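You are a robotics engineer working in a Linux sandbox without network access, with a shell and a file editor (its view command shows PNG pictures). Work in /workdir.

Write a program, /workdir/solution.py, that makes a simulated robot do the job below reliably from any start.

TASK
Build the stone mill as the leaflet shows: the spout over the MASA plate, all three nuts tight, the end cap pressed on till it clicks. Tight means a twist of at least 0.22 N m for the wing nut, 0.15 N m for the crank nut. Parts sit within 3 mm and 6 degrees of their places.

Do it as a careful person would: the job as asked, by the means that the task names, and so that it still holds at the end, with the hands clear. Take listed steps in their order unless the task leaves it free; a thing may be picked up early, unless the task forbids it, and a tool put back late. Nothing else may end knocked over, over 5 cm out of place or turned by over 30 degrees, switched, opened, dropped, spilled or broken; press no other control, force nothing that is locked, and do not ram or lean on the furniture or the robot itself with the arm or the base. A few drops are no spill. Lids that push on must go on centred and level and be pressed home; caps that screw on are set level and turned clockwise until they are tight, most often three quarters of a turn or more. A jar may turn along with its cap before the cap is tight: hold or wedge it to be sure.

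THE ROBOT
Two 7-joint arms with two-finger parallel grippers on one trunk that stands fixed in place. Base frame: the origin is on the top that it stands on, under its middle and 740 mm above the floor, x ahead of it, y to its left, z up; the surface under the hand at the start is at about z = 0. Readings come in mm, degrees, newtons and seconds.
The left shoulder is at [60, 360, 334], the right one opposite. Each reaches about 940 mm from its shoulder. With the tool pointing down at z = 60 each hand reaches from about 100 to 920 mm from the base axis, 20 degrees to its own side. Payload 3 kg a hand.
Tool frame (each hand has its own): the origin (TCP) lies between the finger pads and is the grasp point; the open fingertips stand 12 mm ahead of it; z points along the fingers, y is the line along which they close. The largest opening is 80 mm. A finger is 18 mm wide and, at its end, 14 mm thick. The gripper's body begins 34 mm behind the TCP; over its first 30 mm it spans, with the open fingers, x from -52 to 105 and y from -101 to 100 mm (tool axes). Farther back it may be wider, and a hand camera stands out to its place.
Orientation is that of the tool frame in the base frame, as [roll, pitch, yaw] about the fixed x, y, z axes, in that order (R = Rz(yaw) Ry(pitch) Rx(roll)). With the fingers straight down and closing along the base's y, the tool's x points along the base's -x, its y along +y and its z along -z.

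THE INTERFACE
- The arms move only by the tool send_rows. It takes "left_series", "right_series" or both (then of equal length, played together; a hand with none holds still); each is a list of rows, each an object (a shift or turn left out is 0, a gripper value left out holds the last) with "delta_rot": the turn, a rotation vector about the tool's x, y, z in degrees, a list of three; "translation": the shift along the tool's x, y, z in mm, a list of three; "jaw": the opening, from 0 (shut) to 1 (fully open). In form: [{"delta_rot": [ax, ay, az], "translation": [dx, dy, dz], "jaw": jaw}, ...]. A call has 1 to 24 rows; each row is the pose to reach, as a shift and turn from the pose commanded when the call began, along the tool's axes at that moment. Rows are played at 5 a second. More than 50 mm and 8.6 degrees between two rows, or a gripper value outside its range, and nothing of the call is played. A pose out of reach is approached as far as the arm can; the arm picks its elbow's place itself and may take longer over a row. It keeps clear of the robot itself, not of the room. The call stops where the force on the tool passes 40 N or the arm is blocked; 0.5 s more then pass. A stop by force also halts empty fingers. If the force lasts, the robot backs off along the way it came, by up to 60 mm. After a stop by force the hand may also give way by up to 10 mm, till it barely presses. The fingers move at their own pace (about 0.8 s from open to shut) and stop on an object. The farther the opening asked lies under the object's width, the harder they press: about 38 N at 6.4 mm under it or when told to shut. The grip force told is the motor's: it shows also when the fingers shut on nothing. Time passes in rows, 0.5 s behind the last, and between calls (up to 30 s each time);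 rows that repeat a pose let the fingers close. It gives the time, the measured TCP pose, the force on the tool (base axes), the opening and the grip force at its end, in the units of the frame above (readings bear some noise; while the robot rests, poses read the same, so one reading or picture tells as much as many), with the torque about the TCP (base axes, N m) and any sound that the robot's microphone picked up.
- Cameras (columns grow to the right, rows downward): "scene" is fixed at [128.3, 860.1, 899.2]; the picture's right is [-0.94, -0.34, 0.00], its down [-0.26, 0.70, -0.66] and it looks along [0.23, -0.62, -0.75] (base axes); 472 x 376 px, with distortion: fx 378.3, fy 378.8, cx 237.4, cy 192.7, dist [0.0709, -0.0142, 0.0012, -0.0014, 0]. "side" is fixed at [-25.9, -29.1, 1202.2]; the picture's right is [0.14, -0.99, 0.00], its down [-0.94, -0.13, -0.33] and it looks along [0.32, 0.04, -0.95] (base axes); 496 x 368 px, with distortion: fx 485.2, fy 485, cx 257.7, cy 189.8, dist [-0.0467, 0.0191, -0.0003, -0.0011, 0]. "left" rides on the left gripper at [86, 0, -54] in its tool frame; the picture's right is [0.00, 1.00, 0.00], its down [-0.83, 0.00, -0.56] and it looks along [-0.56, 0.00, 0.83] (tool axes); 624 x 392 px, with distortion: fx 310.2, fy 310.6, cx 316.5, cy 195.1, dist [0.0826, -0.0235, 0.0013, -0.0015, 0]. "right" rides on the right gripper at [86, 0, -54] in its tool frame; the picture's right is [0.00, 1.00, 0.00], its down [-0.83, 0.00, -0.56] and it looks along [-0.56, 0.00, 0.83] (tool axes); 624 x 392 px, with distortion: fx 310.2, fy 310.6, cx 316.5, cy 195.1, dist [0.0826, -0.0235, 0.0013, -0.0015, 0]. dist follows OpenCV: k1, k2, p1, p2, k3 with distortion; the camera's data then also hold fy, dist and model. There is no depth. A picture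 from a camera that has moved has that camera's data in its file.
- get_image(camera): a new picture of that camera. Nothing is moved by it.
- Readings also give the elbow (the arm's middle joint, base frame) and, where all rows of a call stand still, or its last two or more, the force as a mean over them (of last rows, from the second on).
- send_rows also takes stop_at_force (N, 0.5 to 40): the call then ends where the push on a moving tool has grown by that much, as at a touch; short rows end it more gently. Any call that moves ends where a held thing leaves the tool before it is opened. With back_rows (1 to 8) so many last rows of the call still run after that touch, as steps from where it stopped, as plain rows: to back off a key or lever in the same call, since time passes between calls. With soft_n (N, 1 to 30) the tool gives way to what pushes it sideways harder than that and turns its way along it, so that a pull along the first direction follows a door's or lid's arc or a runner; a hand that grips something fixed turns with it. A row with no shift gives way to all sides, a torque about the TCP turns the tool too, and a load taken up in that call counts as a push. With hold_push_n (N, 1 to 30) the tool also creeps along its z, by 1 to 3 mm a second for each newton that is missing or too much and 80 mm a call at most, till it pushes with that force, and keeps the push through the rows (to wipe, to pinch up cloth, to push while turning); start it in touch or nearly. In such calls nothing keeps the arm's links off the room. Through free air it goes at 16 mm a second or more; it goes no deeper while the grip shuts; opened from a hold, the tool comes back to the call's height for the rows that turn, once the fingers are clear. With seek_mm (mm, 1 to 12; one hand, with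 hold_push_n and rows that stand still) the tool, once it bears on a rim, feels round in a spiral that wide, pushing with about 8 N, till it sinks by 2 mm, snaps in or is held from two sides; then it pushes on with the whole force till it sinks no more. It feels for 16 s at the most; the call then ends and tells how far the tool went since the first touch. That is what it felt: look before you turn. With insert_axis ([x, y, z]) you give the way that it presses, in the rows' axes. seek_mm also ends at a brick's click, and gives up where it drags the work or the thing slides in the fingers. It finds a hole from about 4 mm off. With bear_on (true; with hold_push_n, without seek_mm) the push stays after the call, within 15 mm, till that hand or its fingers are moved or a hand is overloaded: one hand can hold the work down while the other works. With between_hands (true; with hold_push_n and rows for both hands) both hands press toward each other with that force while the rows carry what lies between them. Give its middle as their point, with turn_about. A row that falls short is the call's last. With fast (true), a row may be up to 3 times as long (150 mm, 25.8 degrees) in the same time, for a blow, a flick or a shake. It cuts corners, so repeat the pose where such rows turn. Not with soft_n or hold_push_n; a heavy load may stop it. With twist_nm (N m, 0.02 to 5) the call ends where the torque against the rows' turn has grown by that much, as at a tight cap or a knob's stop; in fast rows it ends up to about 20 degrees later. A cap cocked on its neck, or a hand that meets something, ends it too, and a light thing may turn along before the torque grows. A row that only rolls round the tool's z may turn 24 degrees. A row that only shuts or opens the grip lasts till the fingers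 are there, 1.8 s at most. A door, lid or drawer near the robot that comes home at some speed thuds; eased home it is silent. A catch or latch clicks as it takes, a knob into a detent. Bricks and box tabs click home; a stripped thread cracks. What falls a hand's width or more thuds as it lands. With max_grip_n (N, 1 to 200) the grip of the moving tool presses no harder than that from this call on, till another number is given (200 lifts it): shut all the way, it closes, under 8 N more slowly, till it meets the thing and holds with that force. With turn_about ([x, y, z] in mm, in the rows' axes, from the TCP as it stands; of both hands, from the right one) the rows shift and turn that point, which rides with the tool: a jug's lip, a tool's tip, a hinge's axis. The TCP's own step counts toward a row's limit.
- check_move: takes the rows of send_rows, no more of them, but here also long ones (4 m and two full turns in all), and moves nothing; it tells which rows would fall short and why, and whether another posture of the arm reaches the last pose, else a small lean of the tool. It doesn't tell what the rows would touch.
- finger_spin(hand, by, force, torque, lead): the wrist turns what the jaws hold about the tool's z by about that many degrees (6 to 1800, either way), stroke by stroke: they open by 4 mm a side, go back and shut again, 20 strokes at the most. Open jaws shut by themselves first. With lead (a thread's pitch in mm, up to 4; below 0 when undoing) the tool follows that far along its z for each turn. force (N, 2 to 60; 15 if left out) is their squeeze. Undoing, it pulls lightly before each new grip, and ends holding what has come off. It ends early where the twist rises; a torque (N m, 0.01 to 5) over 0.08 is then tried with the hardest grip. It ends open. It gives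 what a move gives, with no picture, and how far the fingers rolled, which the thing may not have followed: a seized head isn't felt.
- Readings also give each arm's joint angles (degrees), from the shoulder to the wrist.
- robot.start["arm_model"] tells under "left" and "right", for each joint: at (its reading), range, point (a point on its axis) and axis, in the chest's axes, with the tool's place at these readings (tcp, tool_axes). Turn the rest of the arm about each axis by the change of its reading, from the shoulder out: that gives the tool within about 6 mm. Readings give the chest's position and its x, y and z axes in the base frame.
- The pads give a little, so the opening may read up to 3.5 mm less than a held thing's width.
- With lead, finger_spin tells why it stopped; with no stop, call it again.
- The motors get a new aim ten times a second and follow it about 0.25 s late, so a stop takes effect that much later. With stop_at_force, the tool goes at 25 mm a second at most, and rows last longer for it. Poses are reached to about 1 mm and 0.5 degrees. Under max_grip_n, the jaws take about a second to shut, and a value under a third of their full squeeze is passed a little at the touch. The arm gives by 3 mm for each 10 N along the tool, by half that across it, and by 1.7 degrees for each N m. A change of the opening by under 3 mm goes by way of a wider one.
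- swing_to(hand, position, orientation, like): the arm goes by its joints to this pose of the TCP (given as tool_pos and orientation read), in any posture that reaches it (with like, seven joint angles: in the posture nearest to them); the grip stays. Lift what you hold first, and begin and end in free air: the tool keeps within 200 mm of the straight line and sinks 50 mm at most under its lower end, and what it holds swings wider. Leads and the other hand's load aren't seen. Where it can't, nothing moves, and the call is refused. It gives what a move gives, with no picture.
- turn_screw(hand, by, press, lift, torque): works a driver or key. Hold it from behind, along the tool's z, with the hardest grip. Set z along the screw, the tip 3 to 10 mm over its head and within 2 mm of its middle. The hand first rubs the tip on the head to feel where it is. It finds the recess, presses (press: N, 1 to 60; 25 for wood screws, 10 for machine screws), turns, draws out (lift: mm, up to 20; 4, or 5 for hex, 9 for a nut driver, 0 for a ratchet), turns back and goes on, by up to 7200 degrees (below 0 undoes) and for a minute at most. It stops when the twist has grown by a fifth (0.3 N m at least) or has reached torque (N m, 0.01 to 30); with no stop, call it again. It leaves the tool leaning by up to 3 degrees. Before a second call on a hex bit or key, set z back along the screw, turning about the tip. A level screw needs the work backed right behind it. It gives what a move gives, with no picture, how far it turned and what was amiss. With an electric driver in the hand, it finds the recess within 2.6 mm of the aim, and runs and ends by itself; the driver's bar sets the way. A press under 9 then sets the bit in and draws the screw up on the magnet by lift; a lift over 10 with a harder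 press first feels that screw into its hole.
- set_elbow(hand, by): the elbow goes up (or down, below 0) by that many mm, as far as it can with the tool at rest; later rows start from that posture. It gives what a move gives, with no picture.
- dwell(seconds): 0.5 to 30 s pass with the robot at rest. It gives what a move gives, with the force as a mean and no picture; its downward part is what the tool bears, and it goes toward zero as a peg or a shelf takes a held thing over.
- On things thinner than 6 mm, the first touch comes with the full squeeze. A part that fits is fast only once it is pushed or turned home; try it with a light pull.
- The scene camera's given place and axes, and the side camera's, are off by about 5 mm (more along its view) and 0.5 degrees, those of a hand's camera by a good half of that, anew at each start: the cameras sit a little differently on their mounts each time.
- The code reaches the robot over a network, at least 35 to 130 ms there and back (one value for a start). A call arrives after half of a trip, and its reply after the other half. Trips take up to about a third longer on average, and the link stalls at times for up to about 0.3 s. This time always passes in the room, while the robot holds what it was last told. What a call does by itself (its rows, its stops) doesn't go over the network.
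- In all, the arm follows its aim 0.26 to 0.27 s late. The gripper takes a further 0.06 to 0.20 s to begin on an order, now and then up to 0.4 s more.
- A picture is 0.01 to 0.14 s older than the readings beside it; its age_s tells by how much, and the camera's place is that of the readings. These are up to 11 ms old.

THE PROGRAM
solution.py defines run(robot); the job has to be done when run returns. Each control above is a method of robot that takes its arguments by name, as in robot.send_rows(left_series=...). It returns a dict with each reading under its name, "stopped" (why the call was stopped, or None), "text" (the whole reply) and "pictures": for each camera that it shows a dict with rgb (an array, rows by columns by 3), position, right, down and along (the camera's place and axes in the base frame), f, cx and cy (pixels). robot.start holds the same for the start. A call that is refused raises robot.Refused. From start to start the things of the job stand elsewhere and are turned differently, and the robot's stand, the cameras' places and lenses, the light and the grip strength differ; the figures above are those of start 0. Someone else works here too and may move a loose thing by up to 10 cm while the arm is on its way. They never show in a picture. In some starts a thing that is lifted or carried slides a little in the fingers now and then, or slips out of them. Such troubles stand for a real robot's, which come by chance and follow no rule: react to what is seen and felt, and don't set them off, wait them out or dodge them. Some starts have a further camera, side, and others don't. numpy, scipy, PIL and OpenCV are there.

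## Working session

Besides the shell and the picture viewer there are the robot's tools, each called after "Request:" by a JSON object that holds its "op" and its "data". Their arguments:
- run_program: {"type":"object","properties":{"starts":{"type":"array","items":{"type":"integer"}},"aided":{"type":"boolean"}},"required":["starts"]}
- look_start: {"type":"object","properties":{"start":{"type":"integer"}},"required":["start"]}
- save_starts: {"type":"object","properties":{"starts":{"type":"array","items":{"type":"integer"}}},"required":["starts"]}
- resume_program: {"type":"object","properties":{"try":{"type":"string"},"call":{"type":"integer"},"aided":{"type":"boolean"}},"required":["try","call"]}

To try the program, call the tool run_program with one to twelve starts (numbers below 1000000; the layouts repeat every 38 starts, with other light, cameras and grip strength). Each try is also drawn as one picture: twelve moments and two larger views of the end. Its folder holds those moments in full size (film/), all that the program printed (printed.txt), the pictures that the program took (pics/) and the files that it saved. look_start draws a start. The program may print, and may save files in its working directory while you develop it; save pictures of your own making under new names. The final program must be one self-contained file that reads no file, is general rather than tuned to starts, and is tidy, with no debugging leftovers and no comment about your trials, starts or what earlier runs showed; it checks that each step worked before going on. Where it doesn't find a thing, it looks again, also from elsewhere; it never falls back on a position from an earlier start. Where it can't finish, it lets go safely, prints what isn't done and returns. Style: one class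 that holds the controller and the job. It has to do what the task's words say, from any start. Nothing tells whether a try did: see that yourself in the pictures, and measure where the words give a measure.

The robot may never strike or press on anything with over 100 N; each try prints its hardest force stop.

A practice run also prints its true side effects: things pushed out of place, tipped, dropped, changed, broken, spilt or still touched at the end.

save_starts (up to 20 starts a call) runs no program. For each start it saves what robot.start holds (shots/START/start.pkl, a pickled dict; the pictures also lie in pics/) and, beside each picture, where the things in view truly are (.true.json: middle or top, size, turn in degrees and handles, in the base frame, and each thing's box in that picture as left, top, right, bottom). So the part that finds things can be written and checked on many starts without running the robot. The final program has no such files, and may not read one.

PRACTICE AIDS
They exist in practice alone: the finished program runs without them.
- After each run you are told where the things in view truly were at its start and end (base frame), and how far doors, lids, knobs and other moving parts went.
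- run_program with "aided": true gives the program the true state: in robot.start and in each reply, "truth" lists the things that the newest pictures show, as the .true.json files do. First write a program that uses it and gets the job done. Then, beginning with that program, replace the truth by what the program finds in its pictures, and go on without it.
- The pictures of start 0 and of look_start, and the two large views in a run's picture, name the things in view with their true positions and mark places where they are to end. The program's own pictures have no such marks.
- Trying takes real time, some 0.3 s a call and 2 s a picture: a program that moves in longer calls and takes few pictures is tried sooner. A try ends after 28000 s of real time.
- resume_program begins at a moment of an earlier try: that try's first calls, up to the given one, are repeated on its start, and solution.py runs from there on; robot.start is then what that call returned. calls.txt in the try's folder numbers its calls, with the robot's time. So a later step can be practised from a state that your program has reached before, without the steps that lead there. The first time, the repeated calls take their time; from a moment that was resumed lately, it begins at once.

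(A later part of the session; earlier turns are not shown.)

```bash
cd /workdir; ls; wc -l src/*.py dev/*.py; cat src/a_geom.py src/b_parts.py
```

```text
dev
pics
runs
shots
solution.py
src
start0
v
   144 src/a_geom.py
    52 src/b_parts.py
   154 src/c_arm.py
   252 src/d_vision.py
   195 src/e_find.py
    79 src/f_kinds.py
   266 src/m_motion.py
   221 src/n_see.py
   111 src/o_plan.py
    27 src/p_steps.py
   172 src/q_work.py
    47 dev/_h.py
    39 dev/ba.py
     6 dev/build.py
    33 dev/cam.py
    64 dev/dv.py
    36 dev/ex.py
    39 dev/h1.py
    32 dev/h2.py
     5 dev/h3.py
    11 dev/h4.py
     6 dev/h5.py
    41 dev/hook_base.py
    16 dev/lay.py
    18 dev/lg.py
    10 dev/likeerr.py
    30 dev/map.py
    15 dev/meas.py
  1673 dev/mill.py
    14 dev/mont.py
    10 dev/pk.py
    42 dev/rings.py
    19 dev/t1.py
    32 dev/t10.py
     7 dev/t11.py
    18 dev/t12.py
    38 dev/t13.py
    15 dev/t14.py
    19 dev/t15.py
    13 dev/t16.py
    11 dev/t17.py
    21 dev/t18.py
    11 dev/t19.py
    11 dev/t2.py
     9 dev/t20.py
    24 dev/t3.py
    17 dev/t4.py
    21 dev/t5.py
    17 dev/t6.py
    12 dev/t7.py
     3 dev/t8.py
    22 dev/t9.py
  4200 total
"""Builds the stone mill of the leaflet with two arms and their hand cameras.

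Lengths are in mm, angles in degrees, poses are 4x4 matrices in the base frame.
A part's own frame has z along its hole and its origin in its underside.
"""
from itertools import product
from types import SimpleNamespace as Record

import cv2
import numpy as np
from scipy import ndimage
from scipy.sparse.csgraph import dijkstra
from scipy.spatial.transform import Rotation

inv, norm = np.linalg.inv, np.linalg.norm


# ---------------------------------------------------------------- poses

def shift(x=0.0, y=0.0, z=0.0):
    pose = np.eye(4)
    pose[:3, 3] = x, y, z
    return pose


def turn(x=0.0, y=0.0, z=0.0):
    """The pose turned by a rotation vector."""
    pose = np.eye(4)
    pose[:3, :3] = Rotation.from_rotvec([x, y, z], degrees=True).as_matrix()
    return pose


def twist(six):
    return shift(*six[:3]) @ turn(*six[3:6])


def untwist(pose):
    return np.r_[pose[:3, 3], Rotation.from_matrix(pose[:3, :3]).as_rotvec(degrees=True)]


def apply(pose, points):
    return np.asarray(points, float) @ pose[:3, :3].T + pose[:3, 3]


def unit(vectors):
    return vectors / np.maximum(norm(vectors, axis=-1, keepdims=True), 1e-9)


def yaw_of(pose):
    return np.degrees(np.arctan2(pose[1, 0], pose[0, 0]))


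def tilt_of(pose):
    return np.degrees(np.arccos(np.clip(pose[2, 2], -1, 1)))


def wrap(angle, period=360.0):
    return (angle + period / 2) % period - period / 2


def raised(pose, height):
    return shift(z=height) @ pose


def between(start, end, share):
    return start @ twist(share * untwist(inv(start) @ end))


DOWN = turn(y=180)
MOUNT = shift(86, 0, -54) @ turn(z=90) @ turn(x=-34.23)


# ---------------------------------------------------------------- solids

def loft(sections, y=0.0, hole=False):
    """A solid through sections (z, x of the middle, half length, half width, radius)."""
    return Record(sections=np.array(sections, float), y=y, hole=hole)


def lathe(profile, x=0.0, y=0.0, hole=False):
    """A round solid through (z, radius) pairs."""
    return loft([(z, x, 0, 0, r) for z, r in profile], y, hole)


def square(profile, hole=False):
    """A square solid through (z, half side) pairs."""
    return loft([(z, 0, h, h, 0) for z, h in profile], 0.0, hole)


def block(xs, ys, zs, hole=False):
    section = (np.mean(xs), np.ptp(xs) / 2, np.ptp(ys) / 2, 0)
    return loft([(z, *section) for z in zs], np.mean(ys), hole)


def solid(*lofts):
    corners = []
    for piece in lofts:
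        z, x, hx, hy, r = piece.sections.T
        if not piece.hole:
            corners += [(min(x - hx - r), piece.y - max(hy + r), z[0]),
                        (max(x + hx + r), piece.y + max(hy + r), z[-1])]
    low, high = np.min(corners, 0), np.max(corners, 0)
    return Record(lofts=lofts, low=low, high=high, middle=(low + high) / 2, edges=None)


def loft_distance(piece, points):
    zs, xs, hxs, hys, rs = piece.sections.T
    z = points[..., 2]
    a = np.abs(points[..., 0] - np.interp(z, zs, xs)) - np.interp(z, zs, hxs)
    b = np.abs(points[..., 1] - piece.y) - np.interp(z, zs, hys)
    side = (np.hypot(np.maximum(a, 0), np.maximum(b, 0)) + np.minimum(np.maximum(a, b), 0)
            - np.interp(z, zs, rs))
    slopes = (np.abs(np.diff(hxs + rs)) + np.abs(np.diff(xs))) / np.diff(zs)
    if slopes.any():
        segment = np.clip(np.searchsorted(zs, z) - 1, 0, len(slopes) - 1)
        side = side / np.hypot(1, np.minimum(slopes, 1.5))[segment]
    ends = np.maximum(zs[0] - z, z - zs[-1])
    return np.hypot(np.maximum(side, 0), np.maximum(ends, 0)) + np.minimum(np.maximum(side, ends), 0)


def distance(shape, points):
    """Signed distance of points, given in the shape's frame, from its surface."""
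    result = np.min([loft_distance(p, points) for p in shape.lofts if not p.hole], 0)
    for piece in shape.lofts:
        if piece.hole:
            result = np.maximum(result, -loft_distance(piece, points))
    return result


def body_distance(bodies, points, reach):
    """Distance of points from the nearest (shape, pose); exact only up to reach."""
    result = np.full(points.shape[:-1], 1e3)
    for shape, pose in bodies:
        local = (points - pose[:3, 3]) @ pose[:3, :3]
        near = np.maximum(shape.low - local, local - shape.high).max(-1) < reach
        if near.any():
            result[near] = np.minimum(result[near], distance(shape, local[near]))
    return result


def row_of_balls(start, end, radius, spacing=None):
    start, end = np.array(start, float), np.array(end, float)
    count = int(np.ceil(norm(end - start) / (spacing or radius))) + 1
    return np.c_[np.linspace(start, end, count), np.full(count, radius)]


# ---------------------------------------------------------------- the parts

def bore(profile, make=lathe, through=True):
    """A hole that opens upward and, if through, downward too."""
    (low, first), (high, last) = profile[0], profile[-1]
    return make([(low - 20, first)] * through + list(profile) + [(high + 20, last)], hole=True)


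def post(y):
    return [lathe([(18, 15.7), (21.5, 15.7), (29, 9), (133, 8.7), (136.4, 10.8), (140, 10.8)], y=y),
            lathe([(140, 3.9), (164, 3.9), (165, 3.1)], y=y)]


def wing(side):
    return loft([(3, side * 7.5, 1.5, 1.8, 0), (12, side * 11.5, 5.5, 1.8, 0), (14, side * 13, 5, 1.8, 0),
                 (21, side * 15.8, 2.2, 1.8, 0)])


POST_Y = 112
BASE = solid(block((-85, 85), (-135, 135), (0, 18)), square([(18, 15.8), (32, 15.8), (34, 14.9)]),
             *post(POST_Y), *post(-POST_Y), bore([(4, 6.7), (34, 6.7)], through=False),
             *[lathe([(18, 5.5), (19, 5.3)], x, y) for x, y in product((-68, 68), (-118, 118))])
TROUGH = solid(lathe([(0, 79), (24, 79)]), block((-108, -70), (-21, 21), (0, 24)),
               bore([(3.5, 76), (24, 76)], through=False), block((-130, -60), (-18, 18), (3.5, 24, 44), hole=True),
               bore([(0, 16.6), (3.5, 16.6)], square))
BED = solid(lathe([(0, 54.5), (30, 54.5)]), bore([(0, 16.6), (30, 16.6)], square))
SPINDLE = solid(lathe([(0, 4.5), (2.5, 6), (49, 6)]), square([(49, 6), (122, 6), (124, 5)]), lathe([(124, 6), (162, 6)]),
                square([(162, 4.2), (178, 4.2)]), lathe([(178, 3), (190, 3)]))
RUNNER = solid(lathe([(0, 54.7), (23, 54.7), (26, 49), (28, 26)]), lathe([(28, 25.9), (42.3, 25.9), (44, 24.6)]),
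               bore([(10, 20.9), (44, 20.9)], through=False), bore([(0, 6.6), (10, 6.6)], square))
WORM = solid(lathe([(0, 12.4), (44, 12.4)]), lathe([(44, 10.7), (50, 10.7)]), bore([(0, 6.5), (50, 6.5)], square))
HOPPER = solid(lathe([(0, 29.5), (17, 29.5), (52, 58), (54, 58)]), bore([(0, 26.5), (17, 26.5), (51, 54), (54, 54)]))
BRIDGE = solid(block((-126, 126), (-13, 13), (0, 12)), lathe([(0, 20.9), (12, 20.9)]), bore([(0, 9.3), (12, 9.3)]),
               *[lathe([(z, 4.4) for z in (-20, 0, 12, 32)], x, hole=True) for x in (-POST_Y, POST_Y)])
BUSH = solid(lathe([(0, 8), (2, 9), (12, 9)]), lathe([(12, 14), (22, 14)]), bore([(0, 6.4), (22, 6.4)]))
WING_NUT = solid(lathe([(0, 8.7), (12, 7.5)]), wing(1), wing(-1), bore([(0, 4.2), (12, 4.2)]))
CRANK_ARM = 75
CRANK = solid(lathe([(0, 11.9), (18, 11.9)]), block((-CRANK_ARM, 0), (-8, 8), (0, 9.7)),
              lathe([(0, 11), (9.7, 11)], -CRANK_ARM), lathe([(9.7, 3.8), (73.7, 3.8)], -CRANK_ARM),
              bore([(0, 4.7), (18, 4.7)], square))
CRANK_NUT = solid(lathe([(0, 8.5), (5, 8.5)]), lathe([(5, 12.9), (16, 12.9)]), bore([(0, 3.2), (16, 3.2)]))
GRIP = solid(lathe([(0, 10.5), (8, 11.7), (28, 13.6), (47, 11.8), (55, 10.5)]), bore([(0, 4.9), (55, 4.9)]))
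CAP = solid(lathe([(0, 8.5), (1.2, 9.4), (13.5, 9.4), (16.3, 5)]))
LEAFLET = solid(block((-96, 96), (-210, 210), (0, 3)), loft([(0, -94, 2, 210, 0), (265, 56, 2, 210, 0)]),
                loft([(0, 0, 90, 185, 0), (200, 25, 5, 185, 0)]))
SPINDLE_FOOT = 4.0
UNSEEN = solid(block((150, 900), (-1200, 1400), (0, 280)))
ORDER = ("trough", "bed stone", "spindle", "runner stone", "feed worm", "hopper", "bridge", "bush", "first wing nut",
         "second wing nut", "crank", "crank nut", "grip", "end cap")
KEEP_FREE = solid(block((-150, 110), (-135, 135), (0, 50)))
```

```bash
cd /workdir; cat src/c_arm.py src/f_kinds.py
```

```text
# ---------------------------------------------------------------- the arms

def hand_balls():
    """Balls (x, y, z, radius) in the tool frame that fill the gripper without its fingers."""
    rows = [row_of_balls((x, -92, -39), (x, 92, -39), 5, 7) for x in (-14, 0, 14)]
    rows += [row_of_balls((0, -81, -56), (0, 81, -56), 21, 14),
             row_of_balls((0, -77, -78), (0, 77, -78), 25, 20),
             row_of_balls((0, -75, -104), (0, 75, -104), 28, 30),
             row_of_balls((0, 0, -95), (0, 0, -95), 33),
             row_of_balls((0, -76, -130), (0, 76, -130), 24, 40),
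             row_of_balls((0, 0, -135), (0, 0, -245), 49, 22),
             row_of_balls((30, 0, -94), (76, 0, -75), 5, 6),
             row_of_balls((87, 0, -66), (87, 0, -66), 16)]
    rows += [row_of_balls((x, -10, z), (x, 10, z), 4, 7)
             for x, z in ((72, -66), (83, -60), (93, -53), (101, -67), (-47, -46), (-47, -58),
                          (-47, -68), (-47, -77), (-36, -46))]
    return np.vstack(rows)


def finger_balls():
    """Balls in the tool frame that fill both fingers when they are shut."""
    tip = [(x, y, z, 3) for x, y, z in product((-6, 0, 6), (3, 11), (TIP - 3, 3, -3))]
    shank = [(x, y, z, 5.5) for x in (-4.5, 4.5) for y, z in ((13, -10), (17, -17), (20, -24), (20, -31))]
    return np.vstack([tip + shank, np.array(tip + shank) * (1, -1, 1, 1)])


TIP = 12.0
READY = (-15.0, 0.0, 115.0, 0.0, 80.0)
HAND_BALLS, FINGER_BALLS = hand_balls(), finger_balls()


def placed_fingers(poses, openings):
    spread = np.sign(FINGER_BALLS[:, 1:2]) * poses[:, None, :3, 1] * np.reshape(openings, (-1, 1, 1)) / 2
    return placed_balls(poses, FINGER_BALLS) + spread


def make_arm(model, chest):
    """The arm's chain and balls round its links, from the robot's own description."""
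    points = apply(chest, model["point"])
    axes = unit(np.array(model["axis"]) @ chest[:3, :3].T)
    tool = np.eye(4)
    tool[:3, :3] = Rotation.from_matrix(np.array(model["tool_axes"]).T).as_matrix()
    tool[:3, 3] = model["tcp"]
    shoulder, upper, elbow, wrist = points[0], points[2], points[3], points[4]
    fore = axes[4] * np.sign(axes[4] @ (wrist - elbow))
    strap = -np.sign(shoulder[1]) * axes[5]
    links = [(1, row_of_balls(shoulder - 65 * axes[1], shoulder + 65 * axes[1], 66)),
             (1, row_of_balls(between_points(shoulder, upper, 0.3), upper, 64)),
             (3, row_of_balls(elbow - 55 * axes[3], elbow + 55 * axes[3], 62)),
             (3, row_of_balls(wrist - 350 * fore, wrist - 200 * fore, 60, 50)),
             (4, row_of_balls(wrist - 160 * fore + 55 * strap, wrist - 50 * fore + 88 * strap, 44, 37)),
             (4, row_of_balls(wrist, wrist + 80 * strap, 56, 40))]
    return Record(at=np.array(model["at"]), limits=np.array(model["range"]).T, points=points, axes=axes,
                  cross=np.cross(np.eye(3), axes[:, None]), tool=chest @ tool, shoulder=shoulder,
                  side=np.sign(shoulder[1]), balls=np.vstack([b for _, b in links]),
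                  ball_link=np.concatenate([[k] * len(b) for k, b in links]))


def between_points(start, end, share):
    return start + share * (end - start)


def link_motions(arm, joints):
    """How far each link has moved from its described place: (n, 7, 4, 4) for joints (n, 7)."""
    angle = np.radians(joints - arm.at)[..., None, None]
    rotation = np.eye(3) + np.sin(angle) * arm.cross + (1 - np.cos(angle)) * (arm.cross @ arm.cross)
    motions = np.tile(np.eye(4), (len(joints), 7, 1, 1))
    motions[..., :3, :3] = rotation
    motions[..., :3, 3] = arm.points - (rotation @ arm.points[..., None])[..., 0]
    for k in range(1, 7):
        motions[:, k] = motions[:, k - 1] @ motions[:, k]
    return motions


def tool_poses(arm, joints):
    return link_motions(arm, np.atleast_2d(joints))[:, 6] @ arm.tool


def placed_balls(poses, balls):
    """Middles (n, m, 3) of balls that ride with each of the poses."""
    return balls[:, :3] @ poses[:, :3, :3].transpose(0, 2, 1) + poses[:, None, :3, 3]


def link_balls(arm, joints):
    motions = link_motions(arm, joints)[:, arm.ball_link]
    return (motions[..., :3, :3] @ arm.balls[:, :3, None])[..., 0] + motions[..., :3, 3]


def joint_room(arm, joints):
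    return np.minimum(joints - arm.limits[0], arm.limits[1] - joints)


def solve_joints(arm, goals, seeds, rounds=25, comfort=0.0):
    """Joints near the seeds that reach the goal poses, and whether they do."""
    joints = np.array(seeds, float)
    for step in range(rounds + 1):
        motions = link_motions(arm, joints)
        tool = motions[:, 6] @ arm.tool
        twists = Rotation.from_matrix(goals[:, :3, :3] @ tool[:, :3, :3].transpose(0, 2, 1)).as_rotvec()
        error = np.c_[(goals[:, :3, 3] - tool[:, :3, 3]) / 300, twists]
        if step == rounds:
            return joints, norm(error, axis=1) < 0.003
        axes = (motions[..., :3, :3] @ arm.axes[..., None])[..., 0]
        points = (motions[..., :3, :3] @ arm.points[..., None])[..., 0] + motions[..., :3, 3]
        rates = np.concatenate([np.cross(axes, tool[:, None, :3, 3] - points) / 300, axes], 2)
        jacobian = rates.transpose(0, 2, 1)
        push = np.radians(np.maximum(25 + arm.limits[0] - joints, 0) - np.maximum(25 + joints - arm.limits[1], 0))
        push *= comfort * (step < rounds - 4)
        error -= (jacobian @ push[..., None])[..., 0]
        damping = (1e-4 + 0.03 * (error ** 2).sum(1))[:, None, None] * np.eye(6)
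        change = (rates @ np.linalg.solve(jacobian @ rates + damping, error[..., None]))[..., 0] + push
        change *= np.minimum(1, 0.5 / np.maximum(np.abs(change).max(1, keepdims=True), 1e-9))
        joints = np.clip(joints + np.degrees(change), arm.limits[0] + 2, arm.limits[1] - 2)


def posture_seeds(arm, goals):
    """First guesses (n, k, 7) of the joints for each goal, with the elbow and the wrist in several places."""
    wrist = goals[:, :3, 3] - 207 * goals[:, :3, 2] - arm.shoulder
    bearing = -arm.side * np.degrees(np.arctan2(wrist[:, 1], wrist[:, 0]))
    lean = np.interp(norm(wrist[:, :2], axis=1), (200, 450, 750), (-10, 10, 60))
    bend = np.interp(norm(wrist, axis=1), (250, 500, 720), (165, 120, 50))
    seeds = []
    for swivel, roll in ((0, 0), (0, 70), (0, -70), (55, 0), (-55, 0), (55, 90), (-55, -90), (-90, 70), (90, -70)):
        seed = np.c_[bearing - 0.7 * swivel, lean + 0.25 * abs(swivel), 0 * lean + swivel, bend,
                     0 * lean + roll, 0 * lean + 60, 0 * lean - 45]
        rest = inv(tool_poses(arm, seed)) @ goals
        spin = np.degrees(np.arctan2(rest[:, 1, 0] - rest[:, 0, 1], rest[:, 0, 0] + rest[:, 1, 1]))
        seed[:, 6] += spin * np.sign(arm.axes[6] @ arm.tool[:3, 2])
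        seeds.append(np.clip(seed, arm.limits[0] + 10, arm.limits[1] - 10))
    return np.stack(seeds, 1)


def posture_cost(arm, joints):
    """Low for a posture with a raised elbow and room at every joint."""
    cramped = (np.maximum(22 - joint_room(arm, joints), 0) ** 2).sum(-1) / 100
    return (cramped + (joints[..., 2] / 90) ** 2 + (joints[..., 4] / 110) ** 2
            + (np.maximum(45 - joints[..., 3], 0) / 12) ** 2 + (np.minimum(joints[..., 1], 0) / 60) ** 2)


HAND_HULL = np.vstack([row_of_balls((0, -70, -70), (0, 70, -70), 42, 35), row_of_balls((0, -35, -8), (0, 35, -8), 25, 35),
                       row_of_balls((0, 0, -135), (0, 0, -245), 50, 55), row_of_balls((0, -70, -125), (0, 70, -125), 32, 140),
                       row_of_balls((87, 0, -66), (87, 0, -66), 22)])
POLE = solid(lathe([(0, 52), (85, 52)]), block((-115, 58), (-28, 28), (85, 118)),
             loft([(110, 0, 0, 0, 22), (850, -165, 0, 0, 22)]), block((-200, -70), (-70, 70), (830, 940)))
PEDESTAL = solid(lathe([(0, 76), (60, 70), (140, 58), (280, 58)]),
                 loft([(0, -70, 55, 65, 30), (90, -45, 35, 35, 30), (140, -10, 20, 20, 30)]))


def ball_gaps(middles, radii, other_middles, other_radii):
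    """The least gap between two sets of balls, for each of n placings."""
    apart = norm(middles[:, :, None] - other_middles[:, None], axis=-1)
    return (apart - radii[:, None] - other_radii).min((1, 2))


# ---------------------------------------------------------------- the kinds of parts and how to hold them

def pinch(point, azimuth, lean, width, cost=0.0, spare=16, roll=0.0, exact=True):
    """A grasp in a part's frame. The fingers close across the azimuth; a positive lean lifts the camera.

    A grasp that is not exact serves only to move the part about on the table.
    """
    pose = shift(*point) @ turn(z=azimuth) @ turn(x=roll) @ turn(y=lean) @ DOWN
    return Record(pose=pose, width=width, opening=min(width + spare, 80), cost=cost, exact=exact)


def over(floor, lean):
    """The height of the tool when its leaning fingertips are just over a floor."""
    return floor + TIP * np.cos(np.radians(lean)) + 9 * abs(np.sin(np.radians(lean)))


def round_pinches(floor, width, leans, exact_leans, step=15, x=0, cost=0.0):
    return [pinch((x, 0, over(floor, lean)), azimuth, lean, width, cost + abs(lean) / 25, exact=lean in exact_leans)
            for azimuth, lean in product(range(0, 360, step), leans)]


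def turned(grasp, angle):
    return Record(**{**vars(grasp), "pose": turn(z=angle) @ grasp.pose})


def filling(shape):
    """Balls that cover the shape, for keeping it clear of things while it is carried."""
    step = np.clip(norm(shape.high - shape.low) / 14, 5, 13)
    axes = [np.linspace(low + 2, high - 2, int((high - low) / step) + 2) for low, high in zip(shape.low, shape.high)]
    points = np.array(list(product(*axes)))
    points = points[distance(shape, points) < 0.45 * step]
    return np.c_[points, np.full(len(points), 0.4 * step)]


def kind(shape, colours, level, period, grasps, outline_period=None, rest=np.eye(4)):
    """level is the height at which it shows best; period is the turn that leaves it as it was, 0 if any does."""
    return Record(shape=shape, colours=colours, level=level, period=period, grasps=grasps, rest=rest,
                  balls=filling(shape), outline_period=period if outline_period is None else outline_period)


SIDES = (0, 180)
LEANS = (0, 20, -20, 40, -40, 55)
KINDS = {
    "trough": kind(TROUGH, (GREY,), 12, 360, [
        turned(pinch((0, 77.5, over(7, lean)), side, lean, 3, abs(lean) / 20, 24), angle)
        for angle, side, lean in product(range(120, 421, 10), SIDES, (0, 20, -20))]),
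    "runner stone": kind(RUNNER, (GREY, RED), 26, 90, round_pinches(29, 52, (42, 62), (42, 62), 5, cost=-1.5) + round_pinches(29, 52, (0, 20), ()), 0),
    "bed stone": kind(BED, (GREY,), 26, 90, [
        turned(pinch((0, 35.5, over(14.5, lean)), side, lean, 38, abs(lean) / 15, 14), angle)
        for angle, side, lean in product(range(0, 360, 90), SIDES, (0, 12, -12))], 0),
    "hopper": kind(HOPPER, (GREY,), 42, 0, [
        turned(pinch((0, 52.5, 48), side, lean, 3, abs(lean) / 20, 50, 39 if side else -39), angle)
        for angle, side, lean in product(range(0, 360, 15), SIDES, (0, 20, -20))]),
    "bridge": kind(BRIDGE, (RED,), 12, 180, [
        pinch((x, 0, over(1, lean)), side, lean, 26, abs(lean) / 30 + abs(x) / 40)
        for x, side, lean in product((-55, -45, -35, 35, 45, 55), SIDES, (0, 15, -15, 30, -30))]),
    "spindle": kind(SPINDLE, (GREY,), 12, 90, [
        turned(pinch((np.sign(lean) * (over(1, 90 - abs(lean)) - 6), 0, z), 0, lean, 12, (z > 125) + abs(lean) / 60), angle)
        for angle, z, lean in product(range(0, 360, 90), (108, 143), (-90, -75, -60, -48, 68, 78, 90))],
        360, shift(-95, 0, 6) @ turn(y=90)),
    "crank": kind(CRANK, (RED,), 12, 360, [
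        pinch((x, 0, over(floor, lean)), side, lean, width, abs(lean) / 25 + (x == 0) / 2)
        for (x, floor, width), side, lean in product(((-30, 1, 16), (0, 3, 24)), SIDES, LEANS)]
        + round_pinches(42, 7.6, LEANS, (), 30, -CRANK_ARM, 2)),
    "feed worm": kind(WORM, (GREY,), 42, 90, round_pinches(30, 25, (44, 56), (44, 56), 5, cost=-1.5) + round_pinches(24, 25, LEANS, ()), 0),
    "grip": kind(GRIP, (HANDLE,), 42, 0, round_pinches(28, 26, LEANS, (0, 20, -20))),
    "bush": kind(BUSH, (BRASS, GLARE), 12, 0, round_pinches(12.5, 28, LEANS, (0,))),
    "crank nut": kind(CRANK_NUT, (BRASS, GLARE), 12, 0, round_pinches(5, 26, LEANS, (0,))),
    "wing nut": kind(WING_NUT, (GREY,), 12, 180, round_pinches(2, 17, LEANS, (0,), 180) + [
        turned(grasp, 90) for grasp in round_pinches(6, 36, LEANS, (), 180, cost=1)]),
    "end cap": kind(CAP, (GREY,), 12, 0, round_pinches(2, 19, LEANS, (0,))),
}


def like_poses(pose, sort):
    """The poses in which a part of this kind looks and fits the same."""
    return [pose @ turn(z=angle) for angle in range(0, 360, sort.period or 30)]
```

```bash
cd /workdir; cat src/m_motion.py
```

```text
# ---------------------------------------------------------------- the controller and the job

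class Trouble(Exception):
    """A step went wrong; the message says how."""


class MillBuilder:
    HANDS = ("left", "right")

    def __init__(self, robot):
        self.robot = robot
        self.state = dict(robot.start)
        chest = shift(*self.state["chest position"])
        chest[:3, :3] = Rotation.from_matrix(np.array(self.state["chest axes"]).T).as_matrix()
        self.arms = {hand: make_arm(self.state["arm_model"][hand], chest) for hand in self.HANDS}
        self.stand = [(POLE, np.eye(4))] + [(PEDESTAL, shift(*arm.shoulder[:2])) for arm in self.arms.values()]
        self.mount = {hand: np.eye(4) for hand in self.HANDS}
        self.bias = {hand: np.eye(4) for hand in self.HANDS}
        self.load = {hand: None for hand in self.HANDS}
        self.random = np.random.default_rng(0)
        self.parts = {name: self.new_part(name) for name in ORDER}
        self.fixtures, self.clutter, self.wall, self.base = {}, None, 670.0, None

    # ------------------------------------------------------------ readings and single moves

    def call(self, control, **arguments):
        reply = getattr(self.robot, control)(**arguments)
        self.state.update(reply)
        return reply

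    def tool(self, hand):
        """The tool's pose, as the hand's camera last bore it out."""
        return self.reading(hand) @ self.bias[hand]

    def reading(self, hand):
        pose = shift(*self.state[hand + "_tool_pos"])
        pose[:3, :3] = Rotation.from_euler("xyz", self.state[hand + "_orientation"], degrees=True).as_matrix()
        return pose

    def joints(self, hand):
        return np.array(self.state[hand + "_joint angles"], float)

    def opening(self, hand):
        return float(self.state[hand + "_opening"])

    def other(self, hand):
        return self.HANDS[hand == "left"]

    def look(self, hand):
        view = make_view(self.robot.get_image(camera=hand)["pictures"][hand], self.opening(hand))
        view.hand, view.reading = hand, self.reading(hand)
        view.camera = view.told @ self.mount[hand]
        self.bias[hand] = inv(view.reading) @ view.tool
        return view

    def play(self, hand, steps, opening=None, **options):
        """Plays poses given in the tool's frame; returns why the robot stopped, if it did."""
        rows = [dict(translation=six[:3].tolist(), delta_rot=six[3:].tolist()) for six in map(untwist, steps)]
        if opening is not None:
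            for row in rows:
                row["jaw"] = float(np.clip(opening / 80, 0, 1))
        return self.call("send_rows", **{hand + "_series": rows}, **options)["stopped"]

    def glide(self, hand, goal, pace=30.0, opening=None, **options):
        """Moves straight to a pose at so many mm a row."""
        while True:
            way = untwist(inv(self.tool(hand)) @ goal)
            count = int(np.ceil(max(norm(way[:3]) / pace, norm(way[3:]) / 7, 1)))
            stopped = self.play(hand, [twist(way * k / count) for k in range(1, min(count, 24) + 1)], opening, **options)
            if stopped or count <= 24 or norm(untwist(inv(self.tool(hand)) @ goal)) > 0.99 * norm(way):
                return stopped

    def settle(self, hand, goal, within=0.3, **options):
        """Corrects the pose until the reading agrees with the goal."""
        for _ in range(4):
            miss = untwist(inv(self.tool(hand)) @ goal)
            if norm(miss[:3]) < within and norm(miss[3:]) < within:
                return None
            stopped = self.glide(hand, goal, **options)
            if stopped:
                return stopped
        return None

    def set_jaws(self, hand, opening, **options):
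        return self.play(hand, [np.eye(4)], opening, **options)

    # ------------------------------------------------------------ room to move

    def bodies(self, without=()):
        held = [load.part.name for load in self.load.values() if load]
        parts = [(part.shape, part.pose) for name, part in self.parts.items()
                 if part.pose is not None and name not in without and name not in held]
        return parts + list(self.fixtures.values())

    def gaps(self, middles, radii, bodies, floor=0.0):
        """The least gap between balls and the room, for each of n placings."""
        gap = np.minimum(body_distance(bodies, middles, radii + 40), self.wall - middles[..., 0])
        gap = np.minimum(gap, middles[..., 2] - floor)
        if self.clutter:
            cells = np.moveaxis(middles - self.clutter.corner, -1, 0) / self.clutter.cell
            gap = np.minimum(gap, ndimage.map_coordinates(self.clutter.distances, cells, order=1, cval=1e3))
        return np.minimum((gap - radii).min(-1), 40)

    def hand_gaps(self, poses, openings):
        bodies = self.bodies() + self.stand
        return np.minimum(self.gaps(placed_balls(poses, HAND_BALLS), HAND_BALLS[:, 3], bodies),
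                          self.gaps(placed_fingers(poses, openings), FINGER_BALLS[:, 3], bodies))

    def robot_balls(self, hand, joints):
        arm = self.arms[hand]
        middles = np.concatenate([link_balls(arm, joints), placed_balls(tool_poses(arm, joints), HAND_HULL)], 1)
        return middles, np.r_[arm.balls[:, 3], HAND_HULL[:, 3]], np.r_[arm.ball_link, [6] * len(HAND_HULL)]

    def arm_gaps(self, hand, joints, partner=True):
        """The least gap between the arm's links and the room, its own trunk and the other arm."""
        middles, radii, links = self.robot_balls(hand, joints)
        moving, far, trunk = (links > 1) & (links < 6), links > 3, links == 1
        gap = self.gaps(middles[:, moving], radii[moving], self.bodies() + self.stand)
        gap = np.minimum(gap, self.gaps(middles[:, trunk], radii[trunk], self.stand[:1]))
        gap = np.minimum(gap, ball_gaps(middles[:, far], radii[far], middles[:, trunk], radii[trunk]) + 12)
        others, other_radii, other_links = self.robot_balls(self.other(hand), self.joints(self.other(hand))[None])
        heeded = partner | (np.arange(len(other_radii)) < 3)
        return np.minimum(gap, ball_gaps(middles, radii, others[:, heeded], other_radii[heeded]) - 10)

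    def travel_gaps(self, hand, joints):
        poses = tool_poses(self.arms[hand], joints)
        gap = np.minimum(self.arm_gaps(hand, joints), self.hand_gaps(poses, self.opening(hand)))
        load = self.load[hand]
        if load:
            balls = load.part.kind.balls
            middles = placed_balls(poses @ load.pose, balls)
            others, radii, _ = self.robot_balls(self.other(hand), self.joints(self.other(hand))[None])
            gap = np.minimum(gap, self.gaps(middles, balls[:, 3], self.bodies() + self.stand))
            gap = np.minimum(gap, ball_gaps(middles, balls[:, 3], others, radii))
        return gap

    def postures(self, hand, chains, partner=False):
        """The best joints for each chain of poses (n, k, 4, 4) that the arm can follow, and their costs."""
        arm, count = self.arms[hand], len(chains)
        seeds = posture_seeds(arm, chains[:, 0])
        owner = np.repeat(np.arange(count), seeds.shape[1])
        joints, reached = solve_joints(arm, chains[owner, 0], seeds.reshape(-1, 7), comfort=0.5)
        owner, joints = owner[reached], joints[reached]
        first, cost = joints, np.zeros(len(owner))
        for k in range(chains.shape[1]):
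            if not len(owner):
                break
            moved, reached = solve_joints(arm, chains[owner, k], joints, rounds=6 * (k > 0))
            gap = self.arm_gaps(hand, moved, partner)
            cost = np.maximum(cost, posture_cost(arm, moved) + (np.maximum(30 - gap, 0) / 20) ** 2)
            good = reached & (gap > 8) & (joint_room(arm, moved).min(1) > 3) & (np.abs(moved - joints).max(1) < 50)
            owner, joints, first, cost = owner[good], moved[good], first[good], cost[good]
        cost = cost + np.abs(first - self.joints(hand)).sum(1) / 2000
        best, costs = np.zeros((count, 7)), np.full(count, np.inf)
        for k in np.argsort(-cost):
            best[owner[k]], costs[owner[k]] = first[k], cost[k]
        return best, costs

    def plan_path(self, hand, goal):
        """The shortest joint waypoints from here to the goal that keep clear of everything, or None."""
        arm, ends = self.arms[hand], np.array([self.joints(hand), goal])
        end_gaps, nodes, checked = self.travel_gaps(hand, ends), list(ends), {}

        def free(way):
            needed = np.minimum((end_gaps - 2 + 0.8 * np.abs(way[:, None] - ends).max(2)).min(1), 28)
            return self.travel_gaps(hand, way) > needed

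        def passable(i, j):
            if (i, j) not in checked:
                way = np.linspace(nodes[i], nodes[j], int(np.abs(nodes[j] - nodes[i]).max() / 2) + 2)
                checked[i, j] = checked[j, i] = all(free(way[k::4]).all() for k in (2, 0, 1, 3) if k < len(way))
            return checked[i, j]

        if passable(0, 1):
            return [goal]
        fresh, lifted = [], ends
        for height in (70, 150, 240):
            lifted = solve_joints(arm, raised(tool_poses(arm, ends), height), lifted, comfort=0.3)[0]
            fresh += list(lifted)
        bearings = -arm.side * np.degrees(np.arctan2(*(tool_poses(arm, ends)[:, :2, 3] - arm.shoulder[:2]).T[::-1]))
        fresh += [np.r_[bearing, READY, spin] for bearing in (*bearings, 0) for spin in ends[:, 6]]
        for _ in range(6):
            fresh = np.clip(fresh, arm.limits[0] + 4, arm.limits[1] - 4)
            nodes += list(fresh[free(fresh)])
            lengths = norm((np.array(nodes)[:, None] - nodes) * (1, 1, 1, 1, 0.6, 0.6, 0.3), axis=2) + 10
            for _ in range(120):
                for pair in (pair for pair, good in checked.items() if not good):
                    lengths[pair] = 0
                way, before = [0], dijkstra(lengths, indices=1, return_predecessors=True)[1]
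                while before[way[-1]] >= 0:
                    way.append(before[way[-1]])
                if len(way) == 1:
                    break
                if all(passable(i, j) for i, j in zip(way, way[1:])):
                    return [nodes[k] for k in way[1:]]
            fresh = np.array(nodes)[self.random.integers(len(nodes), size=30)] + self.random.normal(0, 18, (30, 7))
        return None

    def swing(self, hand, goal):
        """Goes straight to these joints, in legs so plain that the robot takes that very way; tells if it got there."""
        way = np.linspace(self.joints(hand), goal, int(np.abs(goal - self.joints(hand)).max() / 3) + 2)
        poses = tool_poses(self.arms[hand], way)
        places, at = poses[:, :3, 3], 0
        while at < len(way) - 1:
            end = at + 1
            for k in range(at + 2, len(way)):
                leg = places[at:k + 1]
                if (k - at > (12 if leg[:, 2].min() < 300 else 30) or leg[:, 2].min() < min(leg[0, 2], leg[-1, 2]) - 20
                        or norm(leg - np.linspace(leg[0], leg[-1], len(leg)), axis=1).max() > 90):
                    break
                end = k
            angles = Rotation.from_matrix(poses[end, :3, :3]).as_euler("xyz", degrees=True)
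            try:
                stopped = self.call("swing_to", hand=hand, position=places[end].tolist(), orientation=angles.tolist(),
                                    like=way[end].tolist())["stopped"]
            except self.robot.Refused:
                end = min(end, at + 8)
                fine = tool_poses(self.arms[hand], np.linspace(way[at], way[end], 3 * (end - at) + 1))
                stopped = self.play(hand, inv(fine[0]) @ fine[1:])
            if stopped:
                raise Trouble(f"the {hand} arm was stopped on its way: {stopped}")
            if norm(np.subtract(*link_balls(self.arms[hand], np.array([self.joints(hand), way[end]]))), axis=1).max() > 30:
                return False
            at = end
        return True

    def travel(self, hand, goal):
        """Takes the arm to these joints, first sending the other arm away unless it holds something."""
        if not self.load[self.other(hand)]:
            self.park(self.other(hand))
        pose = tool_poses(self.arms[hand], goal)[0]
        for _ in range(5):
            path = self.plan_path(hand, goal)
            if path is None:
                break
            if all(self.swing(hand, joints) for joints in path) or norm(untwist(inv(self.reading(hand)) @ pose)) < 3:
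                return
        raise Trouble(f"there is no free way for the {hand} arm")

    def parked(self, hand):
        return np.abs(self.joints(hand)[:6] - np.r_[-65, READY]).max() < 12

    def park(self, hand):
        """Folds the arm away to its own side."""
        goal = np.r_[-65, READY, np.clip(self.joints(hand)[6], -120, 30)]
        if not self.parked(hand):
            all(self.swing(hand, joints) for joints in self.plan_path(hand, goal) or ())

    def reach(self, hands, choices, costs):
        """Takes the best suited of the hands to the best of several tool poses; returns that hand, if any gets there."""
        choices, ways = np.array(choices), []
        for hand in hands:
            room = self.hand_gaps(choices, self.opening(hand))
            fits = np.flatnonzero(room > 10)
            if len(fits):
                joints, effort = self.postures(hand, choices[fits, None])
                effort += costs[fits] + (40 - room[fits]) / 20 + np.abs(joints - self.joints(hand)).max(1) / 100
                effort += 0.7 * self.parked(hand) + np.maximum(-self.arms[hand].side * choices[fits, 1, 3], 0) / 150
                ways.append((effort.min(), hand, joints[effort.argmin()]))
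        effort, hand, joints = min(ways, key=lambda way: way[0], default=(np.inf, None, None))
        if np.isinf(effort):
            return None
        self.travel(hand, joints)
        return hand
```

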